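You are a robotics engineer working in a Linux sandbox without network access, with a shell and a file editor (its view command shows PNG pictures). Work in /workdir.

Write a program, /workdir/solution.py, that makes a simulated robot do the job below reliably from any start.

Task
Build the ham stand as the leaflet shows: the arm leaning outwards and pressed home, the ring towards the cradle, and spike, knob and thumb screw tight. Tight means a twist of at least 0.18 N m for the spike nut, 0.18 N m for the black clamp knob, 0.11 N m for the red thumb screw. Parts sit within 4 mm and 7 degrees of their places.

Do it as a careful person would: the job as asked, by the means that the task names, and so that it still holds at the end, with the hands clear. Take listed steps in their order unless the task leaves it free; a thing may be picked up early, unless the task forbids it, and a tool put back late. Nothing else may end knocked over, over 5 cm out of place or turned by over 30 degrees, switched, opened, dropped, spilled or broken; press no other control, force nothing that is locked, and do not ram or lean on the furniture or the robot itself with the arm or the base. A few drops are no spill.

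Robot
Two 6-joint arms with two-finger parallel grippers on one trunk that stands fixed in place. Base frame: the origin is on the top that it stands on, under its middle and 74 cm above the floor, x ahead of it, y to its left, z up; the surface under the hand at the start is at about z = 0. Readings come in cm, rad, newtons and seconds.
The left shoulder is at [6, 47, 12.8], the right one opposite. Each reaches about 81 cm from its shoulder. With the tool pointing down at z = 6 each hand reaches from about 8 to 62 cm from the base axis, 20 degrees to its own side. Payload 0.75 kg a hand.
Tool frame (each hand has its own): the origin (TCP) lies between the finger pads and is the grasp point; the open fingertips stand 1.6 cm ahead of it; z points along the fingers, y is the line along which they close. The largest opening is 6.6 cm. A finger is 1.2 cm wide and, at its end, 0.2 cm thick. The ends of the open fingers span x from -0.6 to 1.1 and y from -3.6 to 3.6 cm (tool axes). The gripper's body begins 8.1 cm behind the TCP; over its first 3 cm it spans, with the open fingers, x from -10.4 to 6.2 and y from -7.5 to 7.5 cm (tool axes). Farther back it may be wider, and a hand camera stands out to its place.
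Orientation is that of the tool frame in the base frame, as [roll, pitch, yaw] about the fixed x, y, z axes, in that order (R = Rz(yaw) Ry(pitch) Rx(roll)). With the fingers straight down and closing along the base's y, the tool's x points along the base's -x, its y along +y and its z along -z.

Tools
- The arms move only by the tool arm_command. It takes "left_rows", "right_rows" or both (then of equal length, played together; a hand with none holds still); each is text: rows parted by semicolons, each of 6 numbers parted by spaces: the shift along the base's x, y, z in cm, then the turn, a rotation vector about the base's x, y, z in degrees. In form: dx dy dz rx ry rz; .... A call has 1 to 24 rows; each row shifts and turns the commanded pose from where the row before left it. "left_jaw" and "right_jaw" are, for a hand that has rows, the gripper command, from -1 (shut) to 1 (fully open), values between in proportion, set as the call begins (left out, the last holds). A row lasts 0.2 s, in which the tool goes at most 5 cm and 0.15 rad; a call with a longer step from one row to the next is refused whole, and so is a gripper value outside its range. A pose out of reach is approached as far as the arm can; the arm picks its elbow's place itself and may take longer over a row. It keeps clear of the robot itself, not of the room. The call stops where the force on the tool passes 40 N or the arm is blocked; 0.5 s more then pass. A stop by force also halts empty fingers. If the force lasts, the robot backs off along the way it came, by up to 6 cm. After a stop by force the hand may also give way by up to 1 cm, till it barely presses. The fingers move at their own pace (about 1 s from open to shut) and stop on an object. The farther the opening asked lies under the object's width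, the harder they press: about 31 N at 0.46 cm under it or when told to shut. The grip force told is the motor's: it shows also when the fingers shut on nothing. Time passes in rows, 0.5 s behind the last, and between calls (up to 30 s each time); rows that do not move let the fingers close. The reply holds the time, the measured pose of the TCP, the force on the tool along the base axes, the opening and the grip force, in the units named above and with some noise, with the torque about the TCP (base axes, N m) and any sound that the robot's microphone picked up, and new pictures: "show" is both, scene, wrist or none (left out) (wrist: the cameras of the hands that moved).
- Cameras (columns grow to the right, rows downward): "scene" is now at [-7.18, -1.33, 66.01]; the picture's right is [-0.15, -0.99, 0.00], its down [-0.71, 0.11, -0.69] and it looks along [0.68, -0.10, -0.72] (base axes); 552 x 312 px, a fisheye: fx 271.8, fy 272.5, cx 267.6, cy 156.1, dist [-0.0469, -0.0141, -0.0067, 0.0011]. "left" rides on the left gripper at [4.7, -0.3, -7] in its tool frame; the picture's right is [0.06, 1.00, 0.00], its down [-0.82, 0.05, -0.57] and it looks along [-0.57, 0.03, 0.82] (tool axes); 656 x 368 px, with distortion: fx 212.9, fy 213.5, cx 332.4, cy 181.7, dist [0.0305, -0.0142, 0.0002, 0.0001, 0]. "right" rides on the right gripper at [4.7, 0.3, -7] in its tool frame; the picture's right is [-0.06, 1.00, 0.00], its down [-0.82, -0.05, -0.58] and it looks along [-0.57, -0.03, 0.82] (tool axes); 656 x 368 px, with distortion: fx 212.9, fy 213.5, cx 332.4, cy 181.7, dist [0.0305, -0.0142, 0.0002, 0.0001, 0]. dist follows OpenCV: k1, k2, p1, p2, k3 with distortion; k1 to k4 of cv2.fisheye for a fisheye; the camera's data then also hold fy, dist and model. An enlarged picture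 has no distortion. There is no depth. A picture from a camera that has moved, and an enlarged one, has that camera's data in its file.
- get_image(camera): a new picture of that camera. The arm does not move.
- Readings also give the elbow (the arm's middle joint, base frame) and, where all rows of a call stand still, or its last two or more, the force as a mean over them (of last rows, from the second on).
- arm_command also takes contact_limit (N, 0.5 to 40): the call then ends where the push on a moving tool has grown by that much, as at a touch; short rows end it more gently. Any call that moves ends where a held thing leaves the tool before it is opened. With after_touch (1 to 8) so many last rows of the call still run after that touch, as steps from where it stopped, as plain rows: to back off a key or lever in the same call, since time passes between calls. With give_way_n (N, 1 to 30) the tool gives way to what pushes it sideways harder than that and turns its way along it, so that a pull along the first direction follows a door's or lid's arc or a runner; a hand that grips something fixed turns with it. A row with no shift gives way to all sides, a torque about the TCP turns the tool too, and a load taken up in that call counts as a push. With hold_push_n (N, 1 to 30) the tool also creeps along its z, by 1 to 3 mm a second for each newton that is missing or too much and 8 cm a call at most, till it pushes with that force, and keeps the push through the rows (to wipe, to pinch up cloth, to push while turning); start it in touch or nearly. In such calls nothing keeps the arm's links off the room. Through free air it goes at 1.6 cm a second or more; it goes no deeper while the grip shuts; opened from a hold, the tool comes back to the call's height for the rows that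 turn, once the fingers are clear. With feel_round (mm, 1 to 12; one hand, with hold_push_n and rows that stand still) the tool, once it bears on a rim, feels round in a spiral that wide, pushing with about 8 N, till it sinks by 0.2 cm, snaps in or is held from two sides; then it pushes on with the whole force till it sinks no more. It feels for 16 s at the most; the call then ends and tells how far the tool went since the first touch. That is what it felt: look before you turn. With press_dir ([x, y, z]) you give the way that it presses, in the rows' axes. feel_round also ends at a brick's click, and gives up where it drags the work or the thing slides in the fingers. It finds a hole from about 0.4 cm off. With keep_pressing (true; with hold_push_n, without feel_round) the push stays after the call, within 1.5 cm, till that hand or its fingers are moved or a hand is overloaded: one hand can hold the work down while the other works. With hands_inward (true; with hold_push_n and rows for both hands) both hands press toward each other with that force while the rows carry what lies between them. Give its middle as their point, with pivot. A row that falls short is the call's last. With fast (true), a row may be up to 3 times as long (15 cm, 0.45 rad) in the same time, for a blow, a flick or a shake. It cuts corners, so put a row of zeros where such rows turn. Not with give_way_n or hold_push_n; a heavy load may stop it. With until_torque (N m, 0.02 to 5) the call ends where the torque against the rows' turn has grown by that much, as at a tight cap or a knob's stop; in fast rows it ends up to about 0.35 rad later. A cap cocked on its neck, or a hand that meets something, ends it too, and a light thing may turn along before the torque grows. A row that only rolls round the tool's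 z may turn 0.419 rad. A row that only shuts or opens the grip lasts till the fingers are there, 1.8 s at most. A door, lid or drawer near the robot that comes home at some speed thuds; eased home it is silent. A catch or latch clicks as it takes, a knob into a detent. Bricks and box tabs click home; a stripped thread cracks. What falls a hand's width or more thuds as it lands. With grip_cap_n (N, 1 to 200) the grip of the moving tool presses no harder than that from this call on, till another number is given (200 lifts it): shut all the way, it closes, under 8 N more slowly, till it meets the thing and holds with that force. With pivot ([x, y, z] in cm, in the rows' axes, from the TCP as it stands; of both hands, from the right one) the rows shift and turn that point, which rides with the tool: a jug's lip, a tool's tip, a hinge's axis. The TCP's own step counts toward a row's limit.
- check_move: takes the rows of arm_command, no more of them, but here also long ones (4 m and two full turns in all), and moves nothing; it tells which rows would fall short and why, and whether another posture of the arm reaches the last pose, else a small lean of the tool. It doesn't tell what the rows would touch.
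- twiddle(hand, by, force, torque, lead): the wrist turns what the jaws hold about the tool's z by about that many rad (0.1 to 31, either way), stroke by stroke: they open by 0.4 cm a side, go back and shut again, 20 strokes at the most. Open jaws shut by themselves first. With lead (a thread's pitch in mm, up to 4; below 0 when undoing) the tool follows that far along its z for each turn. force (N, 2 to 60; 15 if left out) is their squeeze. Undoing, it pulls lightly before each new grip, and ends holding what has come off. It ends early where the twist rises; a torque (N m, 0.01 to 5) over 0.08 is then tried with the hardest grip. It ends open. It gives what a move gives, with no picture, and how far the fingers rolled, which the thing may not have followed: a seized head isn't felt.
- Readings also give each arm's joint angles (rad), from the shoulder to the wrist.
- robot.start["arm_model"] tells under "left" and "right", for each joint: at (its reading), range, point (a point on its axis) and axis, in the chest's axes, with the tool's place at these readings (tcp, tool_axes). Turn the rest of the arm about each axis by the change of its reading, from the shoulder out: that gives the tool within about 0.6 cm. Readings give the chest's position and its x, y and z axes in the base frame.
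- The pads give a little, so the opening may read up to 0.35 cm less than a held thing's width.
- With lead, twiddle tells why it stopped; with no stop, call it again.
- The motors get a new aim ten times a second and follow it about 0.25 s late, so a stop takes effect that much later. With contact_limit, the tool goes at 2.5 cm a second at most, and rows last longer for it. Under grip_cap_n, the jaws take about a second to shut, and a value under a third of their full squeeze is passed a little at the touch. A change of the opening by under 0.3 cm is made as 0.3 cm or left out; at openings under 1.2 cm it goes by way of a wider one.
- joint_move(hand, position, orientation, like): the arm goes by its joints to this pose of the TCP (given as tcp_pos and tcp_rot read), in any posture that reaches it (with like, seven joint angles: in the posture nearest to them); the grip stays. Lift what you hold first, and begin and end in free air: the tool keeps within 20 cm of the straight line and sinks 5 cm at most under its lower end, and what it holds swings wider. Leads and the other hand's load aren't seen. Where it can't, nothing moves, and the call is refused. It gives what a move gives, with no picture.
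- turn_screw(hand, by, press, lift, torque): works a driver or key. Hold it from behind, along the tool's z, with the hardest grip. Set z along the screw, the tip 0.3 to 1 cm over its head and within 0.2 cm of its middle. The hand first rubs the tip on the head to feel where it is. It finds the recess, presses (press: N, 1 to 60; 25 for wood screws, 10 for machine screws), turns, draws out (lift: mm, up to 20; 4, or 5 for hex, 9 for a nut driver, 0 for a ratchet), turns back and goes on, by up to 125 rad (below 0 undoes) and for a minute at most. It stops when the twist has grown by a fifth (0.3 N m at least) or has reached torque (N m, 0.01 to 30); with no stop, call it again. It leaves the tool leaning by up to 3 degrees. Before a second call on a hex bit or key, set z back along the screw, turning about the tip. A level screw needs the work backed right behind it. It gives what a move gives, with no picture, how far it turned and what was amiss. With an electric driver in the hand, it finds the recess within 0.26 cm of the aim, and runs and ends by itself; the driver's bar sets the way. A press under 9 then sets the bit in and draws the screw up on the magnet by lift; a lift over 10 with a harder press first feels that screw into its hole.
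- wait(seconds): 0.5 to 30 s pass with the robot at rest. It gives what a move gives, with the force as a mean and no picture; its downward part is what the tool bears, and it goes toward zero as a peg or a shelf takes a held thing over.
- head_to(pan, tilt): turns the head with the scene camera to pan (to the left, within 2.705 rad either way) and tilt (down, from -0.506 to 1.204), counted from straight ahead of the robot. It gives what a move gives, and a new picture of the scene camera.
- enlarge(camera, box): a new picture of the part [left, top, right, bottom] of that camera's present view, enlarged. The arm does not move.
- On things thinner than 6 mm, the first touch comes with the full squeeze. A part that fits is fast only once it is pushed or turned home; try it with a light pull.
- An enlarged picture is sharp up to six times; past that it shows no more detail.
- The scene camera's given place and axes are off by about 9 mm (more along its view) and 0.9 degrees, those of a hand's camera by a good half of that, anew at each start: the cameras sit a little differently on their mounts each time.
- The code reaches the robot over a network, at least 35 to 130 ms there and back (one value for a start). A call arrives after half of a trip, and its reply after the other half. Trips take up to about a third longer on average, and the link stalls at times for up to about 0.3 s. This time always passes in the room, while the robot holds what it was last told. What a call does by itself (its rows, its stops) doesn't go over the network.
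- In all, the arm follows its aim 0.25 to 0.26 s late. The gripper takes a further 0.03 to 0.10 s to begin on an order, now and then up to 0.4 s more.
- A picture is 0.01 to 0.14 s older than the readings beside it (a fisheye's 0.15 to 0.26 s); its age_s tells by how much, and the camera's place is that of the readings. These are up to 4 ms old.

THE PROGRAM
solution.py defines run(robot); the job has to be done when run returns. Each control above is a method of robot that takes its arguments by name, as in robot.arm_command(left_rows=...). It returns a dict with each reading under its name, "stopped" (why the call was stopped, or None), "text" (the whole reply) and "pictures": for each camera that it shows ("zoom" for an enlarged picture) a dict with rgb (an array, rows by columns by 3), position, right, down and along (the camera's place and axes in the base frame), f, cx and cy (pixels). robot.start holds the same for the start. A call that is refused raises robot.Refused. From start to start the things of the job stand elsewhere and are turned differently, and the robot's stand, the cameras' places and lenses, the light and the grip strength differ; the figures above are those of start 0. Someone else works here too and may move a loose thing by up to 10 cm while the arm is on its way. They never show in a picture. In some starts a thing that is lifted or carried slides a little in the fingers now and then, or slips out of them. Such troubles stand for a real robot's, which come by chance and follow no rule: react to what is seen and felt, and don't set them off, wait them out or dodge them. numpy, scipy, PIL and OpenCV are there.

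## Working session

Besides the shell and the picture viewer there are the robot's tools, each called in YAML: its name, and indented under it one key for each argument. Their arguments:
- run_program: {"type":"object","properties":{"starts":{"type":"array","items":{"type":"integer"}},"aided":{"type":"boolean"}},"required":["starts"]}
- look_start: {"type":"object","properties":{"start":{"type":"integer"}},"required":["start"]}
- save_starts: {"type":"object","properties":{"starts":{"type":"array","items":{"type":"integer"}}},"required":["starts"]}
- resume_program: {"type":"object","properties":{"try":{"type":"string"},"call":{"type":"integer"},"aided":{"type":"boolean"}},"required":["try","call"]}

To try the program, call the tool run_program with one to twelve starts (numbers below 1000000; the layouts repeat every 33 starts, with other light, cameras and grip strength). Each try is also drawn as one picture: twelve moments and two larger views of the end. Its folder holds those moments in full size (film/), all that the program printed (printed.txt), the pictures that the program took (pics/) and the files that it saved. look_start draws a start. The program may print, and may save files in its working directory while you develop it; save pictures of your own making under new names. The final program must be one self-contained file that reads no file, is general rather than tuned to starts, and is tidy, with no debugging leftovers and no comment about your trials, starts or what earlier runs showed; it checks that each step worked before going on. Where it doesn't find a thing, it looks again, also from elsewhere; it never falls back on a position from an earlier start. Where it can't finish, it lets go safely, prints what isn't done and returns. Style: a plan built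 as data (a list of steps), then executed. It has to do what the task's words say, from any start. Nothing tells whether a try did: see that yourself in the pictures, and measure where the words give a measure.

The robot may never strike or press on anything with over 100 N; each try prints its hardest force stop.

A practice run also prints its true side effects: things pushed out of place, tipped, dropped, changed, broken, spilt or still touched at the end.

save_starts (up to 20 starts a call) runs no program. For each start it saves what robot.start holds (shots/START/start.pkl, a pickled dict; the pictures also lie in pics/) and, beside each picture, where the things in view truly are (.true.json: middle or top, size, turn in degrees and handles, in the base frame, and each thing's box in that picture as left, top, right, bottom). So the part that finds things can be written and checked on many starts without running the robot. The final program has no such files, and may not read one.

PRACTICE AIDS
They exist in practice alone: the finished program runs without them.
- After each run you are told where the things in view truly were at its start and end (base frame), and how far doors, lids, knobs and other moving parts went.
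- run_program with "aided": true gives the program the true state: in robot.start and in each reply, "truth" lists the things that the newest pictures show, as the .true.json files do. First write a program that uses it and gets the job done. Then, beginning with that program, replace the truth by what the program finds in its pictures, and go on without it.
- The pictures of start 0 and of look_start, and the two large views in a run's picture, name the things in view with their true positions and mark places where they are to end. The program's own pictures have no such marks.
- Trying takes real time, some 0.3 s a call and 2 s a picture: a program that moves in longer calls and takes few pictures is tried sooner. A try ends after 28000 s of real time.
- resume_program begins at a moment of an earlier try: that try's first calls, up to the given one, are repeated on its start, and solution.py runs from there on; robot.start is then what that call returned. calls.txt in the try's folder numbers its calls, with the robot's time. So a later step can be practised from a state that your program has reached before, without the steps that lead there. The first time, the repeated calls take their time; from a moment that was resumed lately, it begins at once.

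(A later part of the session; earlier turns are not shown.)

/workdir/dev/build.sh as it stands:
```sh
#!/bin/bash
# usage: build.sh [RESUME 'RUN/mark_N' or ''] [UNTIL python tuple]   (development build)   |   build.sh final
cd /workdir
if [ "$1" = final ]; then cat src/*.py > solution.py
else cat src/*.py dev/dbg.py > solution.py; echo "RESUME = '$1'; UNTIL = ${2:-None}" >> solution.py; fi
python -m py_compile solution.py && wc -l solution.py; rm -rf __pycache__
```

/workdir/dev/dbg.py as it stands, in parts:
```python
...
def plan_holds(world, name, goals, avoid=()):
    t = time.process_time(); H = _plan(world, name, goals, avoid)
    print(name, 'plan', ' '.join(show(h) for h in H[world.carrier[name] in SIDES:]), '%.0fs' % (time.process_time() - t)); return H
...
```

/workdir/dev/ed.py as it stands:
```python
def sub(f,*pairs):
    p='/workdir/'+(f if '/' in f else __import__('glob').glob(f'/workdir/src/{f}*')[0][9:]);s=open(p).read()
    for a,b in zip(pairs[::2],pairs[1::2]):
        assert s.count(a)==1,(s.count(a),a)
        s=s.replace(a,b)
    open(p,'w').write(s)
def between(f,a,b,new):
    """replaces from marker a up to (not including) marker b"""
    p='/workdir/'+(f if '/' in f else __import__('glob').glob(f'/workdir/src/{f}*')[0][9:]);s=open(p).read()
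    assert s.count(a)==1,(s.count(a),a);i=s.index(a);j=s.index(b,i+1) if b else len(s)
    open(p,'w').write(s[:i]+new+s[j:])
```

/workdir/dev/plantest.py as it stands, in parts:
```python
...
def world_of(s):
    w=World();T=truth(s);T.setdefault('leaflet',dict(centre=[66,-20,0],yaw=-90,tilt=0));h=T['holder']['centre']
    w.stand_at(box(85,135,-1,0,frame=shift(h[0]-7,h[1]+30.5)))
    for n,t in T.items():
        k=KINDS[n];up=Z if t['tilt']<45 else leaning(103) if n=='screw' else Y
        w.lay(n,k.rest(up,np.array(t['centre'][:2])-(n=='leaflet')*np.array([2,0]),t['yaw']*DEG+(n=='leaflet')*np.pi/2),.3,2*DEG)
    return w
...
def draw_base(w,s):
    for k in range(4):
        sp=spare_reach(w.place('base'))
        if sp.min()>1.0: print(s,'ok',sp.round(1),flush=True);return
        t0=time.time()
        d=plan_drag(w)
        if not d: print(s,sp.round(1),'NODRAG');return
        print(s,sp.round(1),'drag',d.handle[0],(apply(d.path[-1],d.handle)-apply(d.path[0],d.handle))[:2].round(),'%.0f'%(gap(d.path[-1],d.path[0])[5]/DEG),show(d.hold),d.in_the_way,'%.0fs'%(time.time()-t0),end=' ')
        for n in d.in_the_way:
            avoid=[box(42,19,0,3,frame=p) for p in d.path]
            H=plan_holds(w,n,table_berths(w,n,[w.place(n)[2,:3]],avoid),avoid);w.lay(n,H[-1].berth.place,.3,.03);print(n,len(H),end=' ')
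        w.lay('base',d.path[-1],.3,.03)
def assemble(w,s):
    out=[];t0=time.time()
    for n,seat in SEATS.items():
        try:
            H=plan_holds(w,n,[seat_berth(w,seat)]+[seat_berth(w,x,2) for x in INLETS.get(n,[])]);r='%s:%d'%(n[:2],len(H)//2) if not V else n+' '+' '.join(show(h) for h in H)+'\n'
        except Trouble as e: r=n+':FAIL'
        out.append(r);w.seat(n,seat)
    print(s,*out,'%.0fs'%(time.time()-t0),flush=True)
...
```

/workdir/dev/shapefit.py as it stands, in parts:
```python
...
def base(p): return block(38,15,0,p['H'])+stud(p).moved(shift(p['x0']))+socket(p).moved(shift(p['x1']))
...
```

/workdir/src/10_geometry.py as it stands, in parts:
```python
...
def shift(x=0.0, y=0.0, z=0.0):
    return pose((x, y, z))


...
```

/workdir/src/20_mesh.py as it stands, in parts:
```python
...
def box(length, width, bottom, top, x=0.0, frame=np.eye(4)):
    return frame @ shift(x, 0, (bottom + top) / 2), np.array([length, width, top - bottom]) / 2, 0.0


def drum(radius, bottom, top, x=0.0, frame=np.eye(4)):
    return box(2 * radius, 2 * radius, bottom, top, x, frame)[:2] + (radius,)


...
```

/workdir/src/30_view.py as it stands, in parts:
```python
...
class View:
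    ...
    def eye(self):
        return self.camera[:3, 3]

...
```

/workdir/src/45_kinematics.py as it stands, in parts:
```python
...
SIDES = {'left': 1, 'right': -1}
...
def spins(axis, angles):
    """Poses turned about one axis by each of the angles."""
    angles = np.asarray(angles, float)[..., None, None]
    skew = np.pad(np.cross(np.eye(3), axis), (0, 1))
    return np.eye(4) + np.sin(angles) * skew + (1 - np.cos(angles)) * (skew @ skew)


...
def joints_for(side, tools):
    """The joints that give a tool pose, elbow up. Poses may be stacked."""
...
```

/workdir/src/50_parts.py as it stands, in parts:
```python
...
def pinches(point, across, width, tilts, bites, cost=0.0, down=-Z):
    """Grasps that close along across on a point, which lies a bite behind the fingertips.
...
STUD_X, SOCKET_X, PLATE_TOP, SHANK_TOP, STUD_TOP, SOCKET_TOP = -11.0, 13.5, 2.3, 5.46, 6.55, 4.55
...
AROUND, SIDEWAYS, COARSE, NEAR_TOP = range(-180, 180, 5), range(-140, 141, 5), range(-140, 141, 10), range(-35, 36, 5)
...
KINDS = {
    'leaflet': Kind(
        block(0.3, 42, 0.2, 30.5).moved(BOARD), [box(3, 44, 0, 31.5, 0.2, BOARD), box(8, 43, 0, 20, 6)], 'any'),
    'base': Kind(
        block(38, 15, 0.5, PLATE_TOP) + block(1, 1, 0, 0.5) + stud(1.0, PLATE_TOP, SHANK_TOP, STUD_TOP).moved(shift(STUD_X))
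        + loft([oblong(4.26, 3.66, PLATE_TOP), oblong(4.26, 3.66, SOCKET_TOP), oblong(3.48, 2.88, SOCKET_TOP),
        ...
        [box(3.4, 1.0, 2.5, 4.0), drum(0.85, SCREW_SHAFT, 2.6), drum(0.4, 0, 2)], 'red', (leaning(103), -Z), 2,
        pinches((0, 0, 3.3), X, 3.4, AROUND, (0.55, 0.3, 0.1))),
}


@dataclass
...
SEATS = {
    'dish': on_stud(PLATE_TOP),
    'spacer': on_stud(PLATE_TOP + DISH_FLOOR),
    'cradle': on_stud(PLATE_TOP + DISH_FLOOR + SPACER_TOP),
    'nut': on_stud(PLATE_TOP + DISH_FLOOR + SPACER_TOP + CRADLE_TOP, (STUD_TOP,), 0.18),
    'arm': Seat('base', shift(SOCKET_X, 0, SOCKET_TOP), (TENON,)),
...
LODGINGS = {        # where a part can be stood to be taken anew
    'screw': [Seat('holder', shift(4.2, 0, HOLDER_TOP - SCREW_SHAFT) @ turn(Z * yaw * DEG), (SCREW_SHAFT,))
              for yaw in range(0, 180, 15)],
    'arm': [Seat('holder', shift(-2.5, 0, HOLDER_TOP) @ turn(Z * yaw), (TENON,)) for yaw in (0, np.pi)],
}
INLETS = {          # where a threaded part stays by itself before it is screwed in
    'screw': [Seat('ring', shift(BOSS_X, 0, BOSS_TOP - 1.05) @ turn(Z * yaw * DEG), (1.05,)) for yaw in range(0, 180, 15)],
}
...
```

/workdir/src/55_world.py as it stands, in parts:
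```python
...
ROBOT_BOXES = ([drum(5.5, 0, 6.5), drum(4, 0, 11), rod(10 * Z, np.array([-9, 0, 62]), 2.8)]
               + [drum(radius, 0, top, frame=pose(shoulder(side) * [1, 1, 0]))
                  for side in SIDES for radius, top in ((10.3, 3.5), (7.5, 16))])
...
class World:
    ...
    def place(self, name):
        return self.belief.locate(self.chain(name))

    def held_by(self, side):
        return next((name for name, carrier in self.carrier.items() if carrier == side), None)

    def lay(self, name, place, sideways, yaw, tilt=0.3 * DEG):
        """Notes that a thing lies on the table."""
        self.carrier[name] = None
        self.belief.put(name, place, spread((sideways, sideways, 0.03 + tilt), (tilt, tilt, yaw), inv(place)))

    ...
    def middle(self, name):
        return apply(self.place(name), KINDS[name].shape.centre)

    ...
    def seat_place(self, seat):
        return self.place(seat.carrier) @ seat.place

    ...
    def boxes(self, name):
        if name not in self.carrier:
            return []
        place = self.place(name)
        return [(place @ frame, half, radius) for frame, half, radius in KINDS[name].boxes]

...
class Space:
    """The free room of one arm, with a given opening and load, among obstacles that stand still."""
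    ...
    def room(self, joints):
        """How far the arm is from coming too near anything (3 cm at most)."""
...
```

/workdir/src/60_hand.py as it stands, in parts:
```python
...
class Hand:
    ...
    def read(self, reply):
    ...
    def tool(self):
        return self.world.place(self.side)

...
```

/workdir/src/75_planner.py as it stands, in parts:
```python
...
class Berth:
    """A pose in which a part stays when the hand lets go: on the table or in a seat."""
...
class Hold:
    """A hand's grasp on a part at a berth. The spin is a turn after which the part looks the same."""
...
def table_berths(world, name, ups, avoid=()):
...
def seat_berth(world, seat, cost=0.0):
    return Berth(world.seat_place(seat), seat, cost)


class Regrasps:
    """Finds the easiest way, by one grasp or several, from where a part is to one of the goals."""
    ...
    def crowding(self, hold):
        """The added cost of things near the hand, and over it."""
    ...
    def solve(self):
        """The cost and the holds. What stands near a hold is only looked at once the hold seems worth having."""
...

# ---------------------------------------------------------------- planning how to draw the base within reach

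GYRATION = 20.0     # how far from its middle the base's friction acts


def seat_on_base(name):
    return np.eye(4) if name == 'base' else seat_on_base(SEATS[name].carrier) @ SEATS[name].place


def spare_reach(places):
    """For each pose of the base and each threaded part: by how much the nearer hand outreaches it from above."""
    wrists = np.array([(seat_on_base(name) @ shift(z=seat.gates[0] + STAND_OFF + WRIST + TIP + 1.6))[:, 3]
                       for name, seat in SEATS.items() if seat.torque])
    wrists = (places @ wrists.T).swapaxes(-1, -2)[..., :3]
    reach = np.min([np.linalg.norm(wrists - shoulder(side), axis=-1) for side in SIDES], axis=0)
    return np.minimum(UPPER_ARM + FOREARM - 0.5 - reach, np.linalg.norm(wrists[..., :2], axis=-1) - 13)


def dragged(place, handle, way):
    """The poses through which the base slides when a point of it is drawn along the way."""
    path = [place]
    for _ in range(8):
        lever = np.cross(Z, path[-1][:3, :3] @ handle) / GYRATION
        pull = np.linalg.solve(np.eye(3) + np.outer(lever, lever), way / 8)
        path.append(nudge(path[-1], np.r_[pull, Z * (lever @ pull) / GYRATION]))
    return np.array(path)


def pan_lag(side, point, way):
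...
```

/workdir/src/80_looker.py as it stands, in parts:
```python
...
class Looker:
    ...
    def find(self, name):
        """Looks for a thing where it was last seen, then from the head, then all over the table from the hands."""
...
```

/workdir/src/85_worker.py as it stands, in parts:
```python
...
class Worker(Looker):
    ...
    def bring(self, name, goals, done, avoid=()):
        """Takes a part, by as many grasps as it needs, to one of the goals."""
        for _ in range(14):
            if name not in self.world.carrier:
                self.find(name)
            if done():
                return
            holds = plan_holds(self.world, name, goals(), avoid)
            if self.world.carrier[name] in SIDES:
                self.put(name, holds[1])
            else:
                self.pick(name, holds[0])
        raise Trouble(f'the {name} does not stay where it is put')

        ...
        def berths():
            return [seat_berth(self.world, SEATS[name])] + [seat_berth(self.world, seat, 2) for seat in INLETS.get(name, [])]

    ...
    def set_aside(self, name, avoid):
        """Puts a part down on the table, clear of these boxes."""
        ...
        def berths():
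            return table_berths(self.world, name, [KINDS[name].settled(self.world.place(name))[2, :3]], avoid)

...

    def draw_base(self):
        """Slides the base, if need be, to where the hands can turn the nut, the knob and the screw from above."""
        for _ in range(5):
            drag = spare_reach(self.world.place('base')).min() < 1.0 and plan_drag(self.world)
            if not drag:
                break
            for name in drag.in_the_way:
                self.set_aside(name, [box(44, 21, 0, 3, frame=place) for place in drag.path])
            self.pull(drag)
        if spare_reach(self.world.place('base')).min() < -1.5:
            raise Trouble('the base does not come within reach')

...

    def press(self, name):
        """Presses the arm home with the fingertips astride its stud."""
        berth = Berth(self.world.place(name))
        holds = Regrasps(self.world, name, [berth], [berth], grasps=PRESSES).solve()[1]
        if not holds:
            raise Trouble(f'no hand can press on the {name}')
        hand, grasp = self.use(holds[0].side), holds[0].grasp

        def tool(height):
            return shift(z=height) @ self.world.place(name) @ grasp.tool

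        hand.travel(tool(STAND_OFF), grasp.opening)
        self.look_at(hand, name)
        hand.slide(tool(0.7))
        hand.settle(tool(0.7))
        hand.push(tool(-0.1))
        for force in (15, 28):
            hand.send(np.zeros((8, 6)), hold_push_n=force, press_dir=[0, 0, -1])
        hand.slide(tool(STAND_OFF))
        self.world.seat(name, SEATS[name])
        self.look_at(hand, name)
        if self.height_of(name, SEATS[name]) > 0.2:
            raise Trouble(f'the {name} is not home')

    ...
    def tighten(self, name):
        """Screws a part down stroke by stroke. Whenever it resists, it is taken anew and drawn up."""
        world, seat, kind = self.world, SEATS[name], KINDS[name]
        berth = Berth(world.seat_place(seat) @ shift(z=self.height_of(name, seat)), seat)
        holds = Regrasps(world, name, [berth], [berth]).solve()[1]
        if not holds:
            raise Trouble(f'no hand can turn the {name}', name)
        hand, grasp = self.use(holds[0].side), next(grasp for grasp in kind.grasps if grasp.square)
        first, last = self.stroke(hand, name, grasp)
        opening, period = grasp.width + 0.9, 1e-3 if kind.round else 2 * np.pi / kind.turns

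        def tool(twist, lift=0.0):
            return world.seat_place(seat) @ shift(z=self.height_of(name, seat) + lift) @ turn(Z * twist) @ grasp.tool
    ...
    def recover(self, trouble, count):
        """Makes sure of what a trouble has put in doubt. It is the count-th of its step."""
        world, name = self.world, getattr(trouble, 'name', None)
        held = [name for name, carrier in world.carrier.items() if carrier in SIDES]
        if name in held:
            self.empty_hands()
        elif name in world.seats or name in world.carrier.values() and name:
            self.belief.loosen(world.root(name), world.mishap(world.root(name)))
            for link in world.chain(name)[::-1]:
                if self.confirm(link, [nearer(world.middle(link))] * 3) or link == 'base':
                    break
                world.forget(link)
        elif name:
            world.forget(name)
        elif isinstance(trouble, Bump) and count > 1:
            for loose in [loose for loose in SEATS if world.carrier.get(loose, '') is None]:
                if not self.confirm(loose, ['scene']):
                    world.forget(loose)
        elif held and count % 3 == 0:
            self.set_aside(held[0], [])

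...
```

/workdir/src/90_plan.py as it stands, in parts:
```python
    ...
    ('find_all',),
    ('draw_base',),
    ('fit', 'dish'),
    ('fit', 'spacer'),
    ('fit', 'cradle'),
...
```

run_program:
  starts: [3]

```text
start 3: the program ran to its end; ended at 53 s after 48 calls; force stops 0; side effects: none; picture: runs/030_start3/film.png
truly, at the start (base frame, cm): slate stand base middle [43.6, -4.3, 3.3], turned 96.0 degrees; steel drip dish middle [46.5, 28.2, 1.0], turned 56.0 degrees; black spacer middle [19.1, 38.2, 1.0], turned 45.0 degrees; steel ham cradle middle [10.9, 13.2, 2.1], turned -113.0 degrees; hoof ring middle [21.2, -23.7, 4.3], turned -132.0 degrees; thick brass washer middle [27.3, -11.4, 0.5], turned 85.0 degrees; spike nut middle [22.4, 18.1, 1.3], turned -10.0 degrees; wooden stand arm middle [46.7, -45.4, 1.7], turned 106.0 degrees; black clamp knob middle [30.6, -4.0, 1.4], turned -171.0 degrees; red thumb screw middle [20.1, -47.2, 0.9], turned -78.0 degrees; small parts holder middle [44.5, -35.0, 1.2], turned -180.0 degrees; leaflet middle [66.5, -1.8, 13.3], turned -92.0 degrees
truly, at the end (base frame, cm): slate stand base middle [43.6, -4.3, 3.3], turned 96.0 degrees; steel drip dish middle [46.5, 28.2, 1.0], turned 56.0 degrees; black spacer middle [19.1, 38.2, 1.0], turned 45.0 degrees; steel ham cradle middle [10.9, 13.2, 2.1], turned -113.0 degrees; hoof ring middle [21.2, -23.7, 4.3], turned -132.0 degrees; thick brass washer middle [27.3, -11.4, 0.5], turned 85.0 degrees; spike nut middle [22.4, 18.1, 1.3], turned -10.0 degrees; wooden stand arm middle [46.7, -45.4, 1.7], turned 106.0 degrees; black clamp knob middle [30.6, -4.0, 1.4], turned -171.0 degrees; red thumb screw middle [20.1, -47.2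, 0.9], turned -78.0 degrees; small parts holder middle [44.5, -35.0, 1.2], turned -180.0 degrees
2.  ] [-3.   1.   3.6  1.9  1.4 -0.2] [-0.5 -0.4 -1.1] 0.8 
left [-0.28  0.19  1.    0.02  2.15  2.01] [-2.7 -3.9  3.1  3.8 -2.3 -0.3] [-0.7  0.   0.3] 0.9 
left [-0.3   0.49  0.32  0.    2.09 -0.01] [ 1.2  4.4 -0.6 -0.9 -1.6 -0.7] [ 1.6 -0.1 -1.6] 0.9 
left [-0.3   0.49  0.31  0.    2.1  -0.  ] [-1.8 -6.   3.9  2.1 -6.2 -2.1] [-0.6 -0.2  1.7] 0.8 
left [-0.3   0.51  0.32 -0.01  2.11 -0.  ] [  1.9   8.6 -10.   -3.6  10.5  -1. ] [ 0.3  0.1 -1.3] 0.8 
left [-0.29  0.19  1.01  1.5   0.28 -2.  ] [ -2.7  -5.8   3.3 -27.2  -1.7  26.6] [-1.9 -1.3  0.2] 0.9 
left [-0.3   0.2   0.99  1.49  0.29 -2.  ] [  3.7  -1.7  -2.8 -14.5  -9.5  15.3] [-0.7  0.2  1.7] 0.8 
left [-0.3   0.21  0.99  1.5   0.29 -2.  ] [ 1.  -0.8 -0.7 -1.6 -5.2  5.1] [-0.4 -0.4  0.8] 1.0 
left [-0.31  0.21  1.    0.01  1.7  -2.97] [ -3.    0.7   3.3  16.6   1.8 -13. ] [ 0.2  2.2 -1.4] 0.8 
left [-0.3   0.2   1.01  0.    1.69 -2.97] [  0.9   0.3  -2.6   3.4   2.3 -12.1] [0.1 1.  0.6] 0.8 
left [-0.29  0.21  0.99 -0.    1.7  -2.96] [-0.6 -1.5  0.7  3.5  0.2 -5.3] [-0.3  0.6  0.3] 0.8 
right [ 0.31  0.2   1.   -0.    1.71  2.95] [-1.  -0.4  2.1  6.5 -0.6 -1.5] [-0.4  0.8 -0.5] 0.8 
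right [0.3  0.2  0.99 0.   1.69 2.97] [-0.1 -1.   2.1 -1.6  1.2  0.2] [-0.5 -0.5 -0.4] 0.8 
right [0.3  0.21 1.01 0.   1.69 2.95] [-0.2 -1.2  1.2  0.2 -4.1  3.2] [0.4 0.1 0.3] 0.8 
right [0.31 0.2  0.99 0.   2.14 2.01] [ 0.4  0.5 -0.5 -3.7 -0.  -1.5] [ 0.3 -0.4 -0. ] 0.8 
right [0.3  0.2  0.99 0.   2.14 2.01] [ 2.5 -0.4 -0.8  0.7  5.  -1.1] [-1.2  0.5  0.5] 0.8 
right [0.31 0.19 0.98 0.   2.15 1.99] [-4.1 -2.1  4.1  0.6 -3.1 -4.3] [ 0.2 -1.1 -0.5] 0.8 
right [ 0.29  0.5   0.31 -0.    2.1   0.  ] [ 2.7  3.8  3.1 -2.2 -4.2  0.5] [ 1.6  1.3 -2.2] 0.8 
right [ 0.3   0.5   0.31 -0.01  2.1  -0.01] [ 0.8 -3.1 -3.1 -2.4  5.5 -0. ] [-1.9 -0.7  1.8] 0.8 
right [ 0.3   0.49  0.31  0.01  2.1  -0.  ] [ 0.1  4.9 -2.1 -3.7  1.3 -0.8] [ 1.2 -0.2 -1.5] 0.8 
right [ 0.3   0.2   1.    1.5   0.29 -2.01] [-0.5 -4.2  2.9  2.8 -6.8 -1.5] [-0.7 -1.8  1.2] 0.8 
right [ 0.31  0.2   0.99  1.49  0.28 -1.99] [-3.6 -0.2 -2.6 -3.1  0.4 -0. ] [ 0.2 -1.8  1.1] 0.8 
right [ 0.29  0.2   0.98  1.5   0.29 -2.  ] [  0.7   0.4  -4.9 -19.4   2.8  25.2] [-0.6  0.6  0.9] 0.8 
right [ 0.29  0.2   1.01  0.01  1.72 -2.96] [ 0.7  0.5  0.4  5.4 -2.7 -5.1] [ 0.2  1.5 -0.2] 0.8 
right [ 0.3   0.2   1.    0.    1.7  -2.96] [ 1.5  0.1  1.4  4.4 -0.9 -0.7] [-0.4  1.4 -0.5] 0.8 
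right [ 0.29  0.21  1.   -0.01  1.71 -2.95] [ 1.3  1.2 -1.7  3.9  2.8 -1. ] [-0.5  1.2 -0.1] 0.8
```

```bash
cd /workdir && cat > /tmp/e.py <<'EOF'
exec(open('/workdir/dev/ed.py').read())
sub('85', '''        for _ in range(14):
            if name not in self.world.carrier:
                self.find(name)
''', '''        self.unload(keep=name)
        for _ in range(14):
            if name not in self.world.carrier:
                self.find(name)
''', '''    def draw_base(self):
''', '''    def unload(self, keep=None):
        """Puts down what a hand still holds from a step that was broken off."""
        for name in {self.world.held_by(side) for side in SIDES} - {None, keep}:
            self.set_aside(name, [])

    def draw_base(self):
''', '''        berth = Berth(self.world.place(name))
''', '''        self.unload()
        berth = Berth(self.world.place(name))
''', '''        world, seat, kind = self.world, SEATS[name], KINDS[name]
        berth =''', '''        world, seat, kind = self.world, SEATS[name], KINDS[name]
        self.unload()
        berth =''', "            self.set_aside(held[0], [])", "            self.unload()", "elif held and count % 3 == 0", "elif count % 3 == 0")
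EOF
python /tmp/e.py; dev/build.sh; cat dev/tools.py | head -8; export OMP_NUM_THREADS=1 OPENBLAS_NUM_THREADS=1; (timeout 570 python dev/plantest.py da $(seq 0 2 32) > tmp/pt0.txt 2>&1 & timeout 570 python dev/plantest.py da $(seq 1 2 31) > tmp/pt1.txt 2>&1; wait); cat tmp/pt0.txt tmp/pt1.txt | sed 's/  */ /g'
```

```text
2469 solution.py
import glob,pickle,sys,json,time
for f in sorted(glob.glob('/workdir/src/*.py')): exec(compile(open(f).read(),f,'exec'))
np.set_printoptions(precision=3, suppress=True, linewidth=200)
def draw(view,items,k=1,gamma=0.7,crop=None,blockers=()):
    im=(255*(view.rgb[...,::-1]/255.)**gamma).astype('uint8');im=cv2.resize(im,None,fx=k,fy=k,interpolation=cv2.INTER_CUBIC)
    allp=[]
    for i,(s,p) in enumerate(items):
        pts,_=view.outline(s,p,blockers,count=500);u=(view.project(apply(p,pts))+.5)*k-.5;allp.append(u)
0 [11.5 7.8 0.6] drag 13.5 [-2. -4.] -3 r(31,-14 t0) ['arm'] 2s arm 2 0 ok [ 8.9 11.1 3.8]
0 di:1 sp:1 cr:1 nu:3 ar:1 ri:1 wa:1 kn:1 sc:2 16s
2 ok [5.1 9.7 2.4]
2 di:1 sp:1 cr:1 nu:2 ar:2 ri:2 wa:1 kn:1 sc:1 9s
4 ok [5.1 7.9 1.2]
4 di:1 sp:1 cr:1 nu:2 ar:2 ri:1 wa:1 kn:1 sc:2 15s
6 ok [ 6.8 14.6 7.2]
6 di:1 sp:1 cr:1 nu:3 ar:2 ri:2 wa:2 kn:2 sc:1 25s
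8 ok [13.9 10. 2.5]
8 di:1 sp:1 cr:1 nu:3 ar:1 ri:1 wa:1 kn:1 sc:2 17s
10 ok [2.4 6.7 5.7]
10 di:1 sp:1 cr:1 nu:2 ar:3 ri:1 wa:2 kn:2 sc:2 19s
12 [ 5.1 -1.2 -4.1] drag 13.5 [-2. 12.] 14 l(38,8 t0) ['spacer', 'nut'] 1s spacer 2 nut 2 12 ok [6.2 7.1 3.2]
12 di:1 sp:1 cr:1 nu:3 ar:2 ri:2 wa:2 kn:2 sc:1 18s
14 [ 5.9 -0.8 -2.8] drag 13.5 [-4. -8.] -12 r(41,-12 t0) ['washer', 'knob'] 1s washer 2 knob 2 14 ok [5.1 6.2 3.1]
14 di:1 sp:1 cr:1 nu:2 ar:2 ri:1 wa:1 kn:1 sc:1 15s
16 ok [ 9.1 13.4 6.7]
16 di:1 sp:1 cr:1 nu:2 ar:2 ri:2 wa:2 kn:2 sc:2 23s
18 [ 8.8 5.3 -1.7] drag 13.5 [-10. -2.] -13 r(36,-13 t0) [] 1s 18 ok [ 9.3 11.4 3.6]
18 di:1 sp:1 cr:1 nu:2 ar:1 ri:1 wa:1 kn:1 sc:2 23s
20 [17.5 6.8 -0.8] drag -11.0 [ 0. -4.] 0 l(26,16 t0) [] 1s 20 ok [14.7 9.4 1.9]
20 di:1 sp:1 cr:1 nu:2 ar:1 ri:1 wa:1 kn:1 screw:FAIL 22s
22 [10. -5.9 -8.7] drag 13.5 [-4. 20.] 22 l(41,-3 t15) ['cradle'] 2s cradle 2 22 ok [12.4 3.8 3.4]
22 di:1 sp:1 cr:1 nu:2 ar:2 ri:2 wa:2 kn:2 sc:1 18s
24 [17.5 6.8 -0.8] drag -11.0 [ 0. -4.] 0 l(26,16 t0) [] 1s 24 ok [14.7 9.4 1.9]
24 di:1 sp:1 cr:1 nu:2 ar:2 ri:1 wa:1 kn:1 sc:1 21s
26 [14.2 0.2 1.9] drag 13.5 [ 2. -2.] 1 l(15,-4 t0) [] 2s 26 ok [13.9 2.7 2.8]
26 di:2 sp:2 cr:2 nu:3 ar:1 ri:1 wa:1 kn:1 sc:2 25s
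28 ok [10.8 13.7 5.9]
28 di:1 sp:1 cr:1 nu:3 ar:1 ri:1 wa:1 kn:1 sc:1 16s
30 [11. -3.9 -3.9] drag -11.0 [-12. -4.] 4 r(21,-12 t0) ['ring'] 1s ring 2 30 ok [5.4 4.4 3.4]
30 di:1 sp:1 cr:1 nu:2 ar:2 ri:1 wa:1 kn:1 sc:1 7s
32 [12.1 2.3 -4.7] drag 13.5 [-8. -6.] -10 r(36,-8 t0) ['ring', 'washer'] 3s ring 2 washer 2 32 ok [9.9 9.9 2.2]
32 di:1 sp:1 cr:1 nu:2 ar:1 ri:1 wa:1 kn:1 sc:1 18s
1 ok [ 3.6 12.1 5.8]
1 di:1 sp:1 cr:1 nu:3 ar:1 ri:1 wa:1 kn:1 sc:2 11s
3 [ 5.8 -0.7 -7.6] drag 13.5 [-6. 22.] 4 l(42,9 t0) ['dish', 'knob'] 3s dish 2 knob 2 3 ok [ 3.3 13.1 6.4]
3 di:1 sp:1 cr:1 nu:2 ar:2 ri:2 wa:1 kn:1 sc:2 14s
5 ok [ 1.8 10.7 4.4]
5 di:1 sp:1 cr:1 nu:2 ar:2 ri:1 wa:1 kn:1 sc:1 13s
7 ok [ 3.6 12.1 5.8]
7 di:1 sp:1 cr:1 nu:3 ar:1 ri:1 wa:1 kn:2 sc:1 10s
9 [14.4 2.1 -5.1] drag 13.5 [-12. -8.] -14 r(34,-6 t0) ['dish', 'ring'] 3s dish 2 ring 2 9 ok [11.3 12.3 4.3]
9 di:1 sp:1 cr:1 nu:2 ar:1 ri:1 wa:1 kn:1 sc:2 16s
11 ok [ 3.6 12.1 5.8]
11 di:1 sp:1 cr:1 nu:3 ar:1 ri:1 wa:1 kn:1 sc:2 16s
13 ok [ 7.7 10.6 3.5]
13 di:1 sp:1 cr:1 nu:2 ar:1 ri:1 wa:1 kn:1 sc:1 16s
15 ok [5.1 7.9 1.2]
15 di:1 sp:1 cr:1 nu:2 ar:1 ri:1 wa:2 kn:1 sc:1 18s
17 [ 7.4 -9.5 -9.5] drag 13.5 [-6. 22.] 30 l(44,-2 t30) [] 1s 17 ok [5.8 5. 2.5]
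17 di:1 sp:1 cr:1 nu:2 ar:2 ri:2 wa:2 kn:2 sc:2 21s
19 [ 7.7 5.4 -0.7] drag 13.5 [-2. 6.] 4 l(38,16 t0) [] 0s 19 ok [3.4 9.5 3.3]
19 di:1 sp:1 cr:1 nu:2 ar:2 ri:2 wa:2 kn:2 sc:1 17s
21 [ 5. -0.9 -1.9] drag 13.5 [-4. -6.] -9 r(41,-12 t0) [] 0s 21 ok [3.6 5.1 3.1]
21 di:1 sp:1 cr:1 nu:2 ar:2 ri:1 wa:1 kn:1 sc:1 12s
23 [0.8 1.5 2.7] drag 13.5 [ 0. -6.] 8 r(14,-8 t0) [] 0s 23 ok [3.6 6. 6.5]
23 di:1 sp:1 cr:1 nu:2 ar:1 ri:1 wa:1 kn:1 sc:1 9s
25 ok [5.1 7.9 1.2]
25 di:1 sp:1 cr:1 nu:3 ar:1 ri:1 wa:1 kn:1 sc:1 16s
27 [ 8.4 -7.9 -8. ] drag 13.5 [-10. -10.] -7 r(40,-0 t15) [] 1s 27 ok [6.6 3. 2.5]
27 di:1 sp:1 cr:2 nu:3 ar:2 ri:1 wa:1 kn:1 sc:2 8s
29 [17.5 6.8 -0.8] drag -11.0 [ 0. -4.] 0 l(26,16 t0) [] 1s 29 ok [14.7 9.4 1.9]
29 di:1 sp:1 cr:1 nu:2 ar:1 ri:1 wa:1 kn:1 sc:2 21s
31 [12.1 2.3 -4.7] drag 13.5 [-10. -8.] -12 r(36,-8 t0) ['spacer', 'ring'] 3s spacer 2 ring 2 31 ok [ 8.8 12. 4.2]
31 di:1 sp:1 cr:1 nu:3 ar:1 ri:1 wa:1 kn:1 screw:FAIL 25s
```

```bash
cd /workdir && cat > /tmp/t.py <<'EOF'
import sys; sys.argv=['x','da']
exec(open('/workdir/dev/plantest.py').read())
for s in (20,31):
    w=world_of(s);draw_base(w,s)
    for n in w.carrier: print(n, w.middle(n).round(1), end='; ')
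    for n,seat in SEATS.items():
        if n!='screw': w.seat(n,seat)
    p=w.place('screw'); print('\naxis',p[:3,2], 'boss', w.seat_place(SEATS['screw'])[:3,3])
    R=Regrasps(w,'screw',[Berth(p)],[seat_berth(w,SEATS['screw'])]+[seat_berth(w,x,2) for x in INLETS['screw']], [seat_berth(w,x) for x in LODGINGS['screw']])
    print(np.isfinite(R.costs).sum(axis=(2,3)).T)
    for i,side in enumerate(SIDES):
        ok=[(g,k) for g,k in np.argwhere(np.isfinite(R.costs[0,i]))]
        c=[R.crowding(Hold(side,R.grasps[g],R.kind.spins[k],R.berths[0])) for g,k in ok]
        print(side,len(ok),np.isfinite(c).sum())
EOF
python /tmp/t.py
```

```text
20 [17.5  6.8 -0.8] drag -11.0 [ 0. -4.] 0 l(26,16 t0) [] 1s 20 ok [14.7  9.4  1.9]
base [26.   1.   3.3]; dish [49.6 35.6  0.9]; spacer [34.2 39.3  1. ]; cradle [21.8 36.   2.1]; ring [ 13.2 -31.4   4.3]; washer [40.1 -3.9  0.4]; nut [32.6 52.4  1.3]; arm [ 44.6 -22.3   1.7]; knob [13.4 -4.8  1.4]; screw [ 39.1 -11.4   0.9]; leaflet [53.7  1.8 13.2]; holder [ 34.5 -25.    1.2]; 
axis [-0.713 -0.665 -0.225] boss [26.   -9.48 23.46]
[[  0   0   0   0   0  12  60  84  96  42  84  90  72  48  24   6  24   0   0   0   0   0   0   0   0   0]
 [ 54  12 192 190 182 180  78 180 182 186 192 208 348 224 324 324 324 324 324 324 324 286 148 102 212 310]]
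left 0 0
right 54 0
31 [12.1  2.3 -4.7] drag 13.5 [-10.  -8.] -12 r(36,-8 t0) ['spacer', 'ring'] 3s spacer 2 ring 2 31 ok [ 8.8 12.   4.2]
base [28.9 -3.3  3.3]; dish [48.  36.6  1. ]; spacer [16. 20.  1.]; cradle [19.5 34.   2.1]; ring [12.   8.   4.3]; washer [48.1 -5.9  0.4]; nut [49.  14.9  1.3]; arm [ 42.1 -33.4   1.7]; knob [ 30.2 -30.6   1.4]; screw [ 46.5 -18.8   0.9]; holder [ 44.5 -25.    1.2]; leaflet [61.   6.  13.2]; 
axis [-0.516 -0.826 -0.225] boss [ 26.641 -13.51   23.46 ]
[[  0   0   0   0   0   0   0  36  60  72  30  72  60  36   0   0   0   0   0   0   0   0   0   0   0   0]
 [124  12 238 208 202 192 162  96 192 196 204 220 330 348 318 324 324 324 324 300 264 204  88 132 244 288]]
left 0 0
right 124 0
```

```bash
cd /workdir && diff backups/027/50_parts.py src/50_parts.py; cat >> /tmp/t.py <<'EOF'
    names=['robot']*len(ROBOT_BOXES)+['wall']*2+[n for n in w.carrier if n!='screw' for b in w.boxes(n)]
    seen=set()
    for g,k in ok:
        h=Hold(side,R.grasps[g],R.kind.spins[k],R.berths[0]);tool=h.tool(p);back=tool@shift(z=-4)
        key=(round(np.degrees(np.arccos(-tool[2,2]))/10),np.sign(tool[:2,2]@p[:2,2]),np.sign(tool[:2,0]@p[:2,2]))
        if key in seen: continue
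        seen.add(key)
        q=joints_for(side,np.array([tool,back]))
        r=np.array([[Space(side,[b],h.grasp.opening).room(x) for b in R.boxes] for x in q])
        print(key,[(names[i],round(x[i],2)) for x in r for i in [x.argmin()]])
EOF
python /tmp/t.py | sed 's/np.float64//g' | grep '^(\|^[0-9]'
```

```text
212,213c212,213
<     'screw': [Seat(carrier, shift(x, 0, top - depth) @ turn(Z * yaw * DEG), (depth,)) for yaw in range(0, 180, 15)
<               for carrier, x, top, depth in (('holder', 4.2, HOLDER_TOP, SCREW_SHAFT), ('ring', BOSS_X, BOSS_TOP, 1.05))],
---
>     'screw': [Seat('holder', shift(4.2, 0, HOLDER_TOP - SCREW_SHAFT) @ turn(Z * yaw * DEG), (SCREW_SHAFT,))
>               for yaw in range(0, 180, 15)],
214a215,217
> }
> INLETS = {          # where a threaded part stays by itself before it is screwed in
>     'screw': [Seat('ring', shift(BOSS_X, 0, BOSS_TOP - 1.05) @ turn(Z * yaw * DEG), (1.05,)) for yaw in range(0, 180, 15)],
20 [17.5  6.8 -0.8] drag -11.0 [ 0. -4.] 0 l(26,16 t0) [] 1s 20 ok [14.7  9.4  1.9]
(3, (-1.0), (1.0)) [('arm', (-1.81)), ('knob', (-1.58))]
(2, (-1.0), (1.0)) [('arm', (-1.85)), ('knob', (-1.61))]
(1, (-1.0), (1.0)) [('arm', (-1.59)), ('knob', (-1.85))]
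(0, (-1.0), (1.0)) [('arm', (-0.12)), ('ring', (-0.45))]
(0, (1.0), (1.0)) [('ring', (0.51)), ('ring', (-0.38))]
(1, (1.0), (1.0)) [('leaflet', (-0.64)), ('ring', (0.38))]
(2, (1.0), (1.0)) [('leaflet', (-1.93)), ('leaflet', (-1.69))]
(3, (1.0), (1.0)) [('leaflet', (-1.96)), ('leaflet', (-1.82))]
31 [12.1  2.3 -4.7] drag 13.5 [-10.  -8.] -12 r(36,-8 t0) ['spacer', 'ring'] 3s spacer 2 ring 2 31 ok [ 8.8 12.   4.2]
(3, (1.0), (-1.0)) [('leaflet', (-1.78)), ('leaflet', (-1.39))]
(2, (1.0), (-1.0)) [('leaflet', (-0.98)), ('leaflet', (-0.53))]
(1, (1.0), (-1.0)) [('holder', (-0.62)), ('leaflet', (1.26))]
(0, (1.0), (-1.0)) [('holder', (-0.86)), ('holder', (1.63))]
(0, (-1.0), (-1.0)) [('holder', (-0.96)), ('holder', (1.57))]
(1, (-1.0), (-1.0)) [('holder', (-0.84)), ('holder', (1.72))]
(2, (-1.0), (-1.0)) [('holder', (-1.08)), ('holder', (1.45))]
(3, (-1.0), (-1.0)) [('holder', (-1.25)), ('holder', (1.07))]
(4, (-1.0), (-1.0)) [('holder', (-1.27)), ('holder', (0.77))]
(5, (-1.0), (-1.0)) [('holder', (-1.27)), ('holder', (0.21))]
(5, (-1.0), (1.0)) [('holder', (-1.26)), ('holder', (0.25))]
(4, (-1.0), (1.0)) [('holder', (-1.22)), ('holder', (0.53))]
(3, (-1.0), (1.0)) [('holder', (-1.18)), ('holder', (0.88))]
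(2, (-1.0), (1.0)) [('holder', (-1.24)), ('holder', (1.29))]
(1, (-1.0), (1.0)) [('holder', (-1.0)), ('holder', (1.61))]
(0, (-1.0), (1.0)) [('holder', (-1.05)), ('holder', (1.57))]
(0, (1.0), (1.0)) [('holder', (-0.95)), ('holder', (1.63))]
(1, (1.0), (1.0)) [('leaflet', (-0.91)), ('leaflet', (0.86))]
(2, (1.0), (1.0)) [('leaflet', (-1.51)), ('leaflet', (-1.3))]
(3, (1.0), (1.0)) [('leaflet', (-1.92)), ('leaflet', (-1.95))]
```

```bash
cd /workdir && cat > /tmp/e.py <<'EOF'
exec(open('/workdir/dev/ed.py').read())
sub('50', '''        pinches((0, 0, 3.3), X, 3.4, AROUND, (0.55, 0.3, 0.1))),
''', '''        pinches((0, 0, 3.3), X, 3.4, AROUND, (0.55, 0.3, 0.1))
        + pinches((0, 0, 0.9), X, 0.78, range(-20, 21, 10), (0.6,), 6, -Y)
        + pinches((0, 0, 2.02), Z, 4.04, range(-10, 11, 10), (0.2, 0.1), 14, -Y)),
''')
sub('75', '''# ---------------------------------------------------------------- planning how to draw the base within reach

GYRATION = 20.0     # how far from its middle the base's friction acts


def seat_on_base(name):
    return np.eye(4) if name == 'base' else seat_on_base(SEATS[name].carrier) @ SEATS[name].place

''', '''def seat_on_base(name):
    return np.eye(4) if name == 'base' else seat_on_base(SEATS[name].carrier) @ SEATS[name].place


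def hemmed_in(world, name):
    """Whether a part will be hard to get at once the parts before it stand on the base."""
    earlier, berths = list(SEATS)[:list(SEATS).index(name)], [Berth(world.place(name))]
    without, beside = (Regrasps(world, name, berths, berths, ignore=earlier) for _ in range(2))
    beside.boxes += [(world.place('base') @ seat_on_base(other) @ frame, *sizes)
                     for other in earlier for frame, *sizes in KINDS[other].boxes]
    return beside.solve()[0] > without.solve()[0] + 5


def elbow_room(base):
    """The parts of the table, round the stud and the socket, from which the stand will keep the hands."""
    return [drum(10, 0, 3, STUD_X, base), drum(14, 0, 3, SOCKET_X, base)]


# ---------------------------------------------------------------- planning how to draw the base within reach

GYRATION = 20.0     # how far from its middle the base's friction acts

''')
sub('85', '''                self.set_aside(name, [box(44, 21, 0, 3, frame=place) for place in drag.path])
''', '''                self.set_aside(name, [box(44, 21, 0, 3, frame=place) for place in drag.path] + elbow_room(drag.path[-1]))
''', '''    def press(self, name):
''', '''    def make_room(self):
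        """Sets those parts aside that the stand would hem in."""
        for name in SEATS:
            if self.world.carrier[name] is None and hemmed_in(self.world, name):
                self.set_aside(name, elbow_room(self.world.place('base')) + self.world.boxes(name))

    def press(self, name):
''')
sub('90', '''    ('draw_base',),
''', '''    ('draw_base',),
    ('make_room',),
''')
sub('dev/plantest.py', "avoid=[box(42,19,0,3,frame=p) for p in d.path]", "avoid=[box(44,21,0,3,frame=p) for p in d.path]+elbow_room(d.path[-1])",
"    out=[];t0=time.time()\n", """    out=[];t0=time.time()
    for n in SEATS:
        if hemmed_in(w,n):
            avoid=elbow_room(w.place('base'))+w.boxes(n);H=plan_holds(w,n,table_berths(w,n,[w.place(n)[2,:3]],avoid),avoid);w.lay(n,H[-1].berth.place,.3,.03);out.append('HEMMED '+n+' %d'%hemmed_in(w,n))
    out.append('%.0fs'%(time.time()-t0))
""")
EOF
python /tmp/e.py; export OMP_NUM_THREADS=1 OPENBLAS_NUM_THREADS=1; (timeout 570 python dev/plantest.py da $(seq 0 2 32) > tmp/pt0.txt 2>&1 & timeout 570 python dev/plantest.py da $(seq 1 2 31) > tmp/pt1.txt 2>&1; wait); cat tmp/pt0.txt tmp/pt1.txt | sed 's/  */ /g' | grep -v ' ok '
```

```text
0 3s di:1 sp:1 cr:1 nu:3 ar:1 ri:1 wa:1 kn:1 sc:2 21s
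2 1s di:1 sp:1 cr:1 nu:2 ar:2 ri:2 wa:1 kn:1 sc:1 11s
4 4s di:1 sp:1 cr:1 nu:2 ar:2 ri:1 wa:1 kn:1 sc:2 21s
6 1s di:1 sp:1 cr:1 nu:3 ar:2 ri:2 wa:2 kn:2 sc:1 31s
8 3s di:1 sp:1 cr:1 nu:3 ar:1 ri:1 wa:1 kn:1 sc:2 26s
10 1s di:1 sp:1 cr:1 nu:2 ar:3 ri:1 wa:2 kn:2 sc:2 26s
12 1s di:1 sp:1 cr:1 nu:3 ar:2 ri:2 wa:2 kn:2 sc:1 22s
14 HEMMED screw 0 2s di:1 sp:1 cr:1 nu:2 ar:2 ri:1 wa:1 kn:1 sc:2 18s
16 1s di:1 sp:1 cr:1 nu:2 ar:2 ri:2 wa:2 kn:2 sc:2 28s
18 4s di:1 sp:1 cr:1 nu:2 ar:1 ri:1 wa:1 kn:1 sc:2 30s
20 HEMMED screw 0 4s di:1 sp:1 cr:1 nu:2 ar:1 ri:1 wa:1 kn:1 sc:2 26s
22 1s di:1 sp:1 cr:1 nu:2 ar:2 ri:2 wa:2 kn:2 sc:1 23s
24 1s di:1 sp:1 cr:1 nu:2 ar:2 ri:1 wa:1 kn:1 sc:1 30s
26 1s di:2 sp:2 cr:2 nu:3 ar:1 ri:1 wa:1 kn:1 sc:2 32s
28 1s di:1 sp:1 cr:1 nu:3 ar:1 ri:1 wa:1 kn:1 sc:1 19s
30 1s di:1 sp:1 cr:1 nu:2 ar:2 ri:1 wa:1 kn:1 sc:1 8s
32 1s di:1 sp:1 cr:1 nu:2 ar:1 ri:1 wa:1 kn:1 sc:1 22s
1 2s di:1 sp:1 cr:1 nu:3 ar:1 ri:1 wa:1 kn:1 sc:2 14s
3 1s di:1 sp:1 cr:1 nu:2 ar:2 ri:2 wa:1 kn:1 sc:2 18s
5 1s di:1 sp:1 cr:1 nu:2 ar:2 ri:1 wa:1 kn:1 sc:1 16s
7 HEMMED knob 0 5s di:1 sp:1 cr:1 nu:3 ar:1 ri:1 wa:1 kn:1 sc:1 15s
9 1s di:1 sp:1 cr:1 nu:2 ar:1 ri:1 wa:1 kn:1 sc:2 21s
11 1s di:1 sp:1 cr:1 nu:3 ar:1 ri:1 wa:1 kn:1 sc:2 23s
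13 1s di:1 sp:1 cr:1 nu:2 ar:1 ri:1 wa:1 kn:1 sc:1 22s
15 HEMMED washer 0 2s di:1 sp:1 cr:1 nu:2 ar:1 ri:1 wa:1 kn:1 sc:1 22s
17 1s di:1 sp:1 cr:1 nu:2 ar:2 ri:2 wa:2 kn:2 sc:2 24s
19 1s di:1 sp:1 cr:1 nu:2 ar:2 ri:2 wa:2 kn:2 sc:1 19s
21 1s di:1 sp:1 cr:1 nu:2 ar:2 ri:1 wa:1 kn:1 sc:1 14s
23 1s di:1 sp:1 cr:1 nu:2 ar:1 ri:1 wa:1 kn:1 sc:1 11s
25 2s di:1 sp:1 cr:1 nu:3 ar:1 ri:1 wa:1 kn:1 sc:1 21s
27 2s di:1 sp:1 cr:2 nu:3 ar:2 ri:1 wa:1 kn:1 sc:2 11s
29 2s di:1 sp:1 cr:1 nu:2 ar:1 ri:1 wa:1 kn:1 sc:2 28s
31 2s di:1 sp:1 cr:1 nu:3 ar:1 ri:1 wa:1 kn:1 sc:2 31s
```

```bash
cd /workdir && mkdir -p backups/031 && cp src/*.py backups/031/ && dev/build.sh
```

```text
2492 solution.py
```

run_program:
  starts: [33,39,43,45,49,50,54,55,53,64,59,60]

```text
start 33: the program ran to its end; ended at 370 s after 191 calls; force stops 0; side effects: none; picture: runs/031_start33/film.png
truly, at the start (base frame, cm): slate stand base middle [31.0, 0.0, 3.3], turned -90.0 degrees; steel drip dish middle [35.4, 31.3, 1.0], turned -131.0 degrees; black spacer middle [29.0, 43.5, 1.0], turned 88.0 degrees; steel ham cradle middle [5.4, 19.6, 2.1], turned -51.0 degrees; hoof ring middle [51.5, -40.6, 4.3], turned 94.0 degrees; thick brass washer middle [53.7, -15.0, 0.5], turned 120.0 degrees; spike nut middle [42.1, 44.1, 1.3], turned 69.0 degrees; wooden stand arm middle [21.5, -28.4, 1.7], turned 171.0 degrees; black clamp knob middle [36.4, -41.1, 1.4], turned 52.0 degrees; red thumb screw middle [10.0, -6.7, 0.9], turned 0.0 degrees; small parts holder middle [39.5, -30.0, 1.2], turned 180.0 degrees; leaflet middle [56.7, 10.4, 13.3], turned -86.0 degrees
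truly, at the end (base frame, cm): slate stand base middle [31.0, 0.0, 3.3], turned -90.0 degrees; steel drip dish middle [31.0, 11.0, 3.3], turned -161.0 degrees; black spacer middle [31.1, 11.0, 3.7], turned 44.0 degrees; steel ham cradle middle [31.0, 11.0, 6.8], turned 90.0 degrees; hoof ring middle [51.5, -40.6, 4.3], turned 94.0 degrees; thick brass washer middle [53.7, -15.0, 0.5], turned 120.0 degrees; spike nut middle [31.0, 11.0, 8.1], turned 156.0 degrees; wooden stand arm middle [21.5, -28.4, 1.7], turned 171.0 degrees; black clamp knob middle [36.4, -41.1, 1.4], turned 52.0 degrees; red thumb screw middle [10.0, -6.7, 0.9], turned 0.0 degrees; leaflet middle [56.7, 10.4, 13.3], turned -86.0 degrees; small parts holder middle [39.5, -30.0, 1.2], turned 180.0 degrees
                                                                                                                                                                                                                                                                                                                                                                                                                                                                                                                                                                                                                                                                                                                                                                                                                                                                                                                                                                                                                                                                                                                                                                                                                                                                                                                                                                                                                                                                                                                                                                                                                                                                          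                                                                                                                                                                                                                                                                                                                                                                                                                                                                                                                                                                                                               
calls 191 real 794 s | GAVE UP at ('tighten', 'nut') | 191:there is no room to turn nut | 191:there is no room to turn nut | 191:there is no room to turn nut | 191:there is no room to turn nut | 191:there is no room to turn nut | 191:there is no room to turn nut | 191:there is no room to turn nut

start 39: the program ran to its end; ended at 1345 s after 786 calls; force stops 0; side effects: none; picture: runs/031_start39/film.png
truly, at the start (base frame, cm): slate stand base middle [26.8, 8.1, 3.3], turned 93.0 degrees; steel drip dish middle [49.6, 20.6, 1.0], turned 27.0 degrees; black spacer middle [42.6, 1.5, 1.0], turned -73.0 degrees; steel ham cradle middle [23.5, 39.1, 2.1], turned 52.0 degrees; hoof ring middle [24.6, -20.8, 4.3], turned -72.0 degrees; thick brass washer middle [22.3, -42.6, 0.5], turned 27.0 degrees; spike nut middle [52.7, 32.7, 1.3], turned -96.0 degrees; wooden stand arm middle [42.8, -24.2, 1.7], turned 101.0 degrees; black clamp knob middle [25.9, -32.0, 1.4], turned 85.0 degrees; red thumb screw middle [33.4, -41.7, 0.9], turned 163.0 degrees; small parts holder middle [44.5, -35.0, 1.2], turned 180.0 degrees; leaflet middle [65.8, -12.9, 13.3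], turned -88.0 degrees
truly, at the end (base frame, cm): slate stand base middle [26.6, 7.4, 3.3], turned 93.0 degrees; steel drip dish middle [27.0, -3.6, 3.3], turned -2.0 degrees; black spacer middle [27.1, -3.6, 3.7], turned -87.0 degrees; steel ham cradle middle [27.0, -3.6, 6.8], turned 92.0 degrees; hoof ring middle [25.9, 20.9, 21.1], turned 92.0 degrees; thick brass washer middle [25.9, 23.5, 18.1], turned 0.0 degrees; spike nut middle [27.1, -3.6, 7.5], turned 134.0 degrees; wooden stand arm middle [25.9, 22.0, 10.9], turned 93.0 degrees; black clamp knob middle [25.8, 23.4, 19.9], turned 162.0 degrees; red thumb screw middle [26.0, 17.9, 25.6], turned -180.0 degrees; small parts holder middle [44.5, -35.0, 1.2], turned 180.0 degrees
                                                                                                                                                                                                                                                                                                                                                                                                                                                                                                                                                                                                                                                                                                                                                                                                                                                                                                                                                                                                                                                                                                                                                                                                                                                                                                                                                                                                                                                                                                                                                                                                                                                                                                           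                                                                                                                                                                                                                                                                                                                                                                                                                                                                                                                                                                                                                                                                                                                                                                                                                                                                  
calls 786 real 2048 s

start 43: the program ran to its end; ended at 333 s after 192 calls; force stops 0; side effects: none; picture: runs/031_start43/film.png
truly, at the start (base frame, cm): slate stand base middle [25.6, 5.3, 3.3], turned 143.0 degrees; steel drip dish middle [43.6, 41.5, 1.0], turned -8.0 degrees; black spacer middle [29.6, 47.2, 1.0], turned -96.0 degrees; steel ham cradle middle [22.2, 33.1, 2.1], turned 178.0 degrees; hoof ring middle [21.5, -20.8, 4.3], turned -50.0 degrees; thick brass washer middle [47.8, -41.0, 0.5], turned 114.0 degrees; spike nut middle [31.3, 34.5, 1.3], turned -24.0 degrees; wooden stand arm middle [20.2, -37.8, 1.7], turned 5.0 degrees; black clamp knob middle [42.0, -34.3, 1.4], turned 152.0 degrees; red thumb screw middle [31.3, -15.4, 0.9], turned -179.0 degrees; leaflet middle [60.9, 4.1, 13.3], turned -84.0 degrees; small parts holder middle [44.5, -25.0, 1.2], turned 180.0 degrees
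truly, at the end (base frame, cm): slate stand base middle [25.6, 5.3, 3.3], turned 143.0 degrees; steel drip dish middle [34.3, -1.2, 3.3], turned -89.0 degrees; black spacer middle [34.3, -1.3, 3.7], turned -177.0 degrees; steel ham cradle middle [34.4, -1.3, 6.8], turned -37.0 degrees; hoof ring middle [21.5, -20.8, 4.3], turned -50.0 degrees; spike nut middle [34.4, -1.3, 8.1], turned -151.0 degrees; wooden stand arm middle [20.2, -37.8, 1.7], turned 5.0 degrees; black clamp knob middle [42.0, -34.3, 1.4], turned 152.0 degrees; red thumb screw middle [31.3, -15.4, 0.9], turned -179.0 degrees; leaflet middle [60.9, 4.1, 13.3], turned -84.0 degrees; small parts holder middle [44.5, -25.0, 1.2], turned 180.0 degrees
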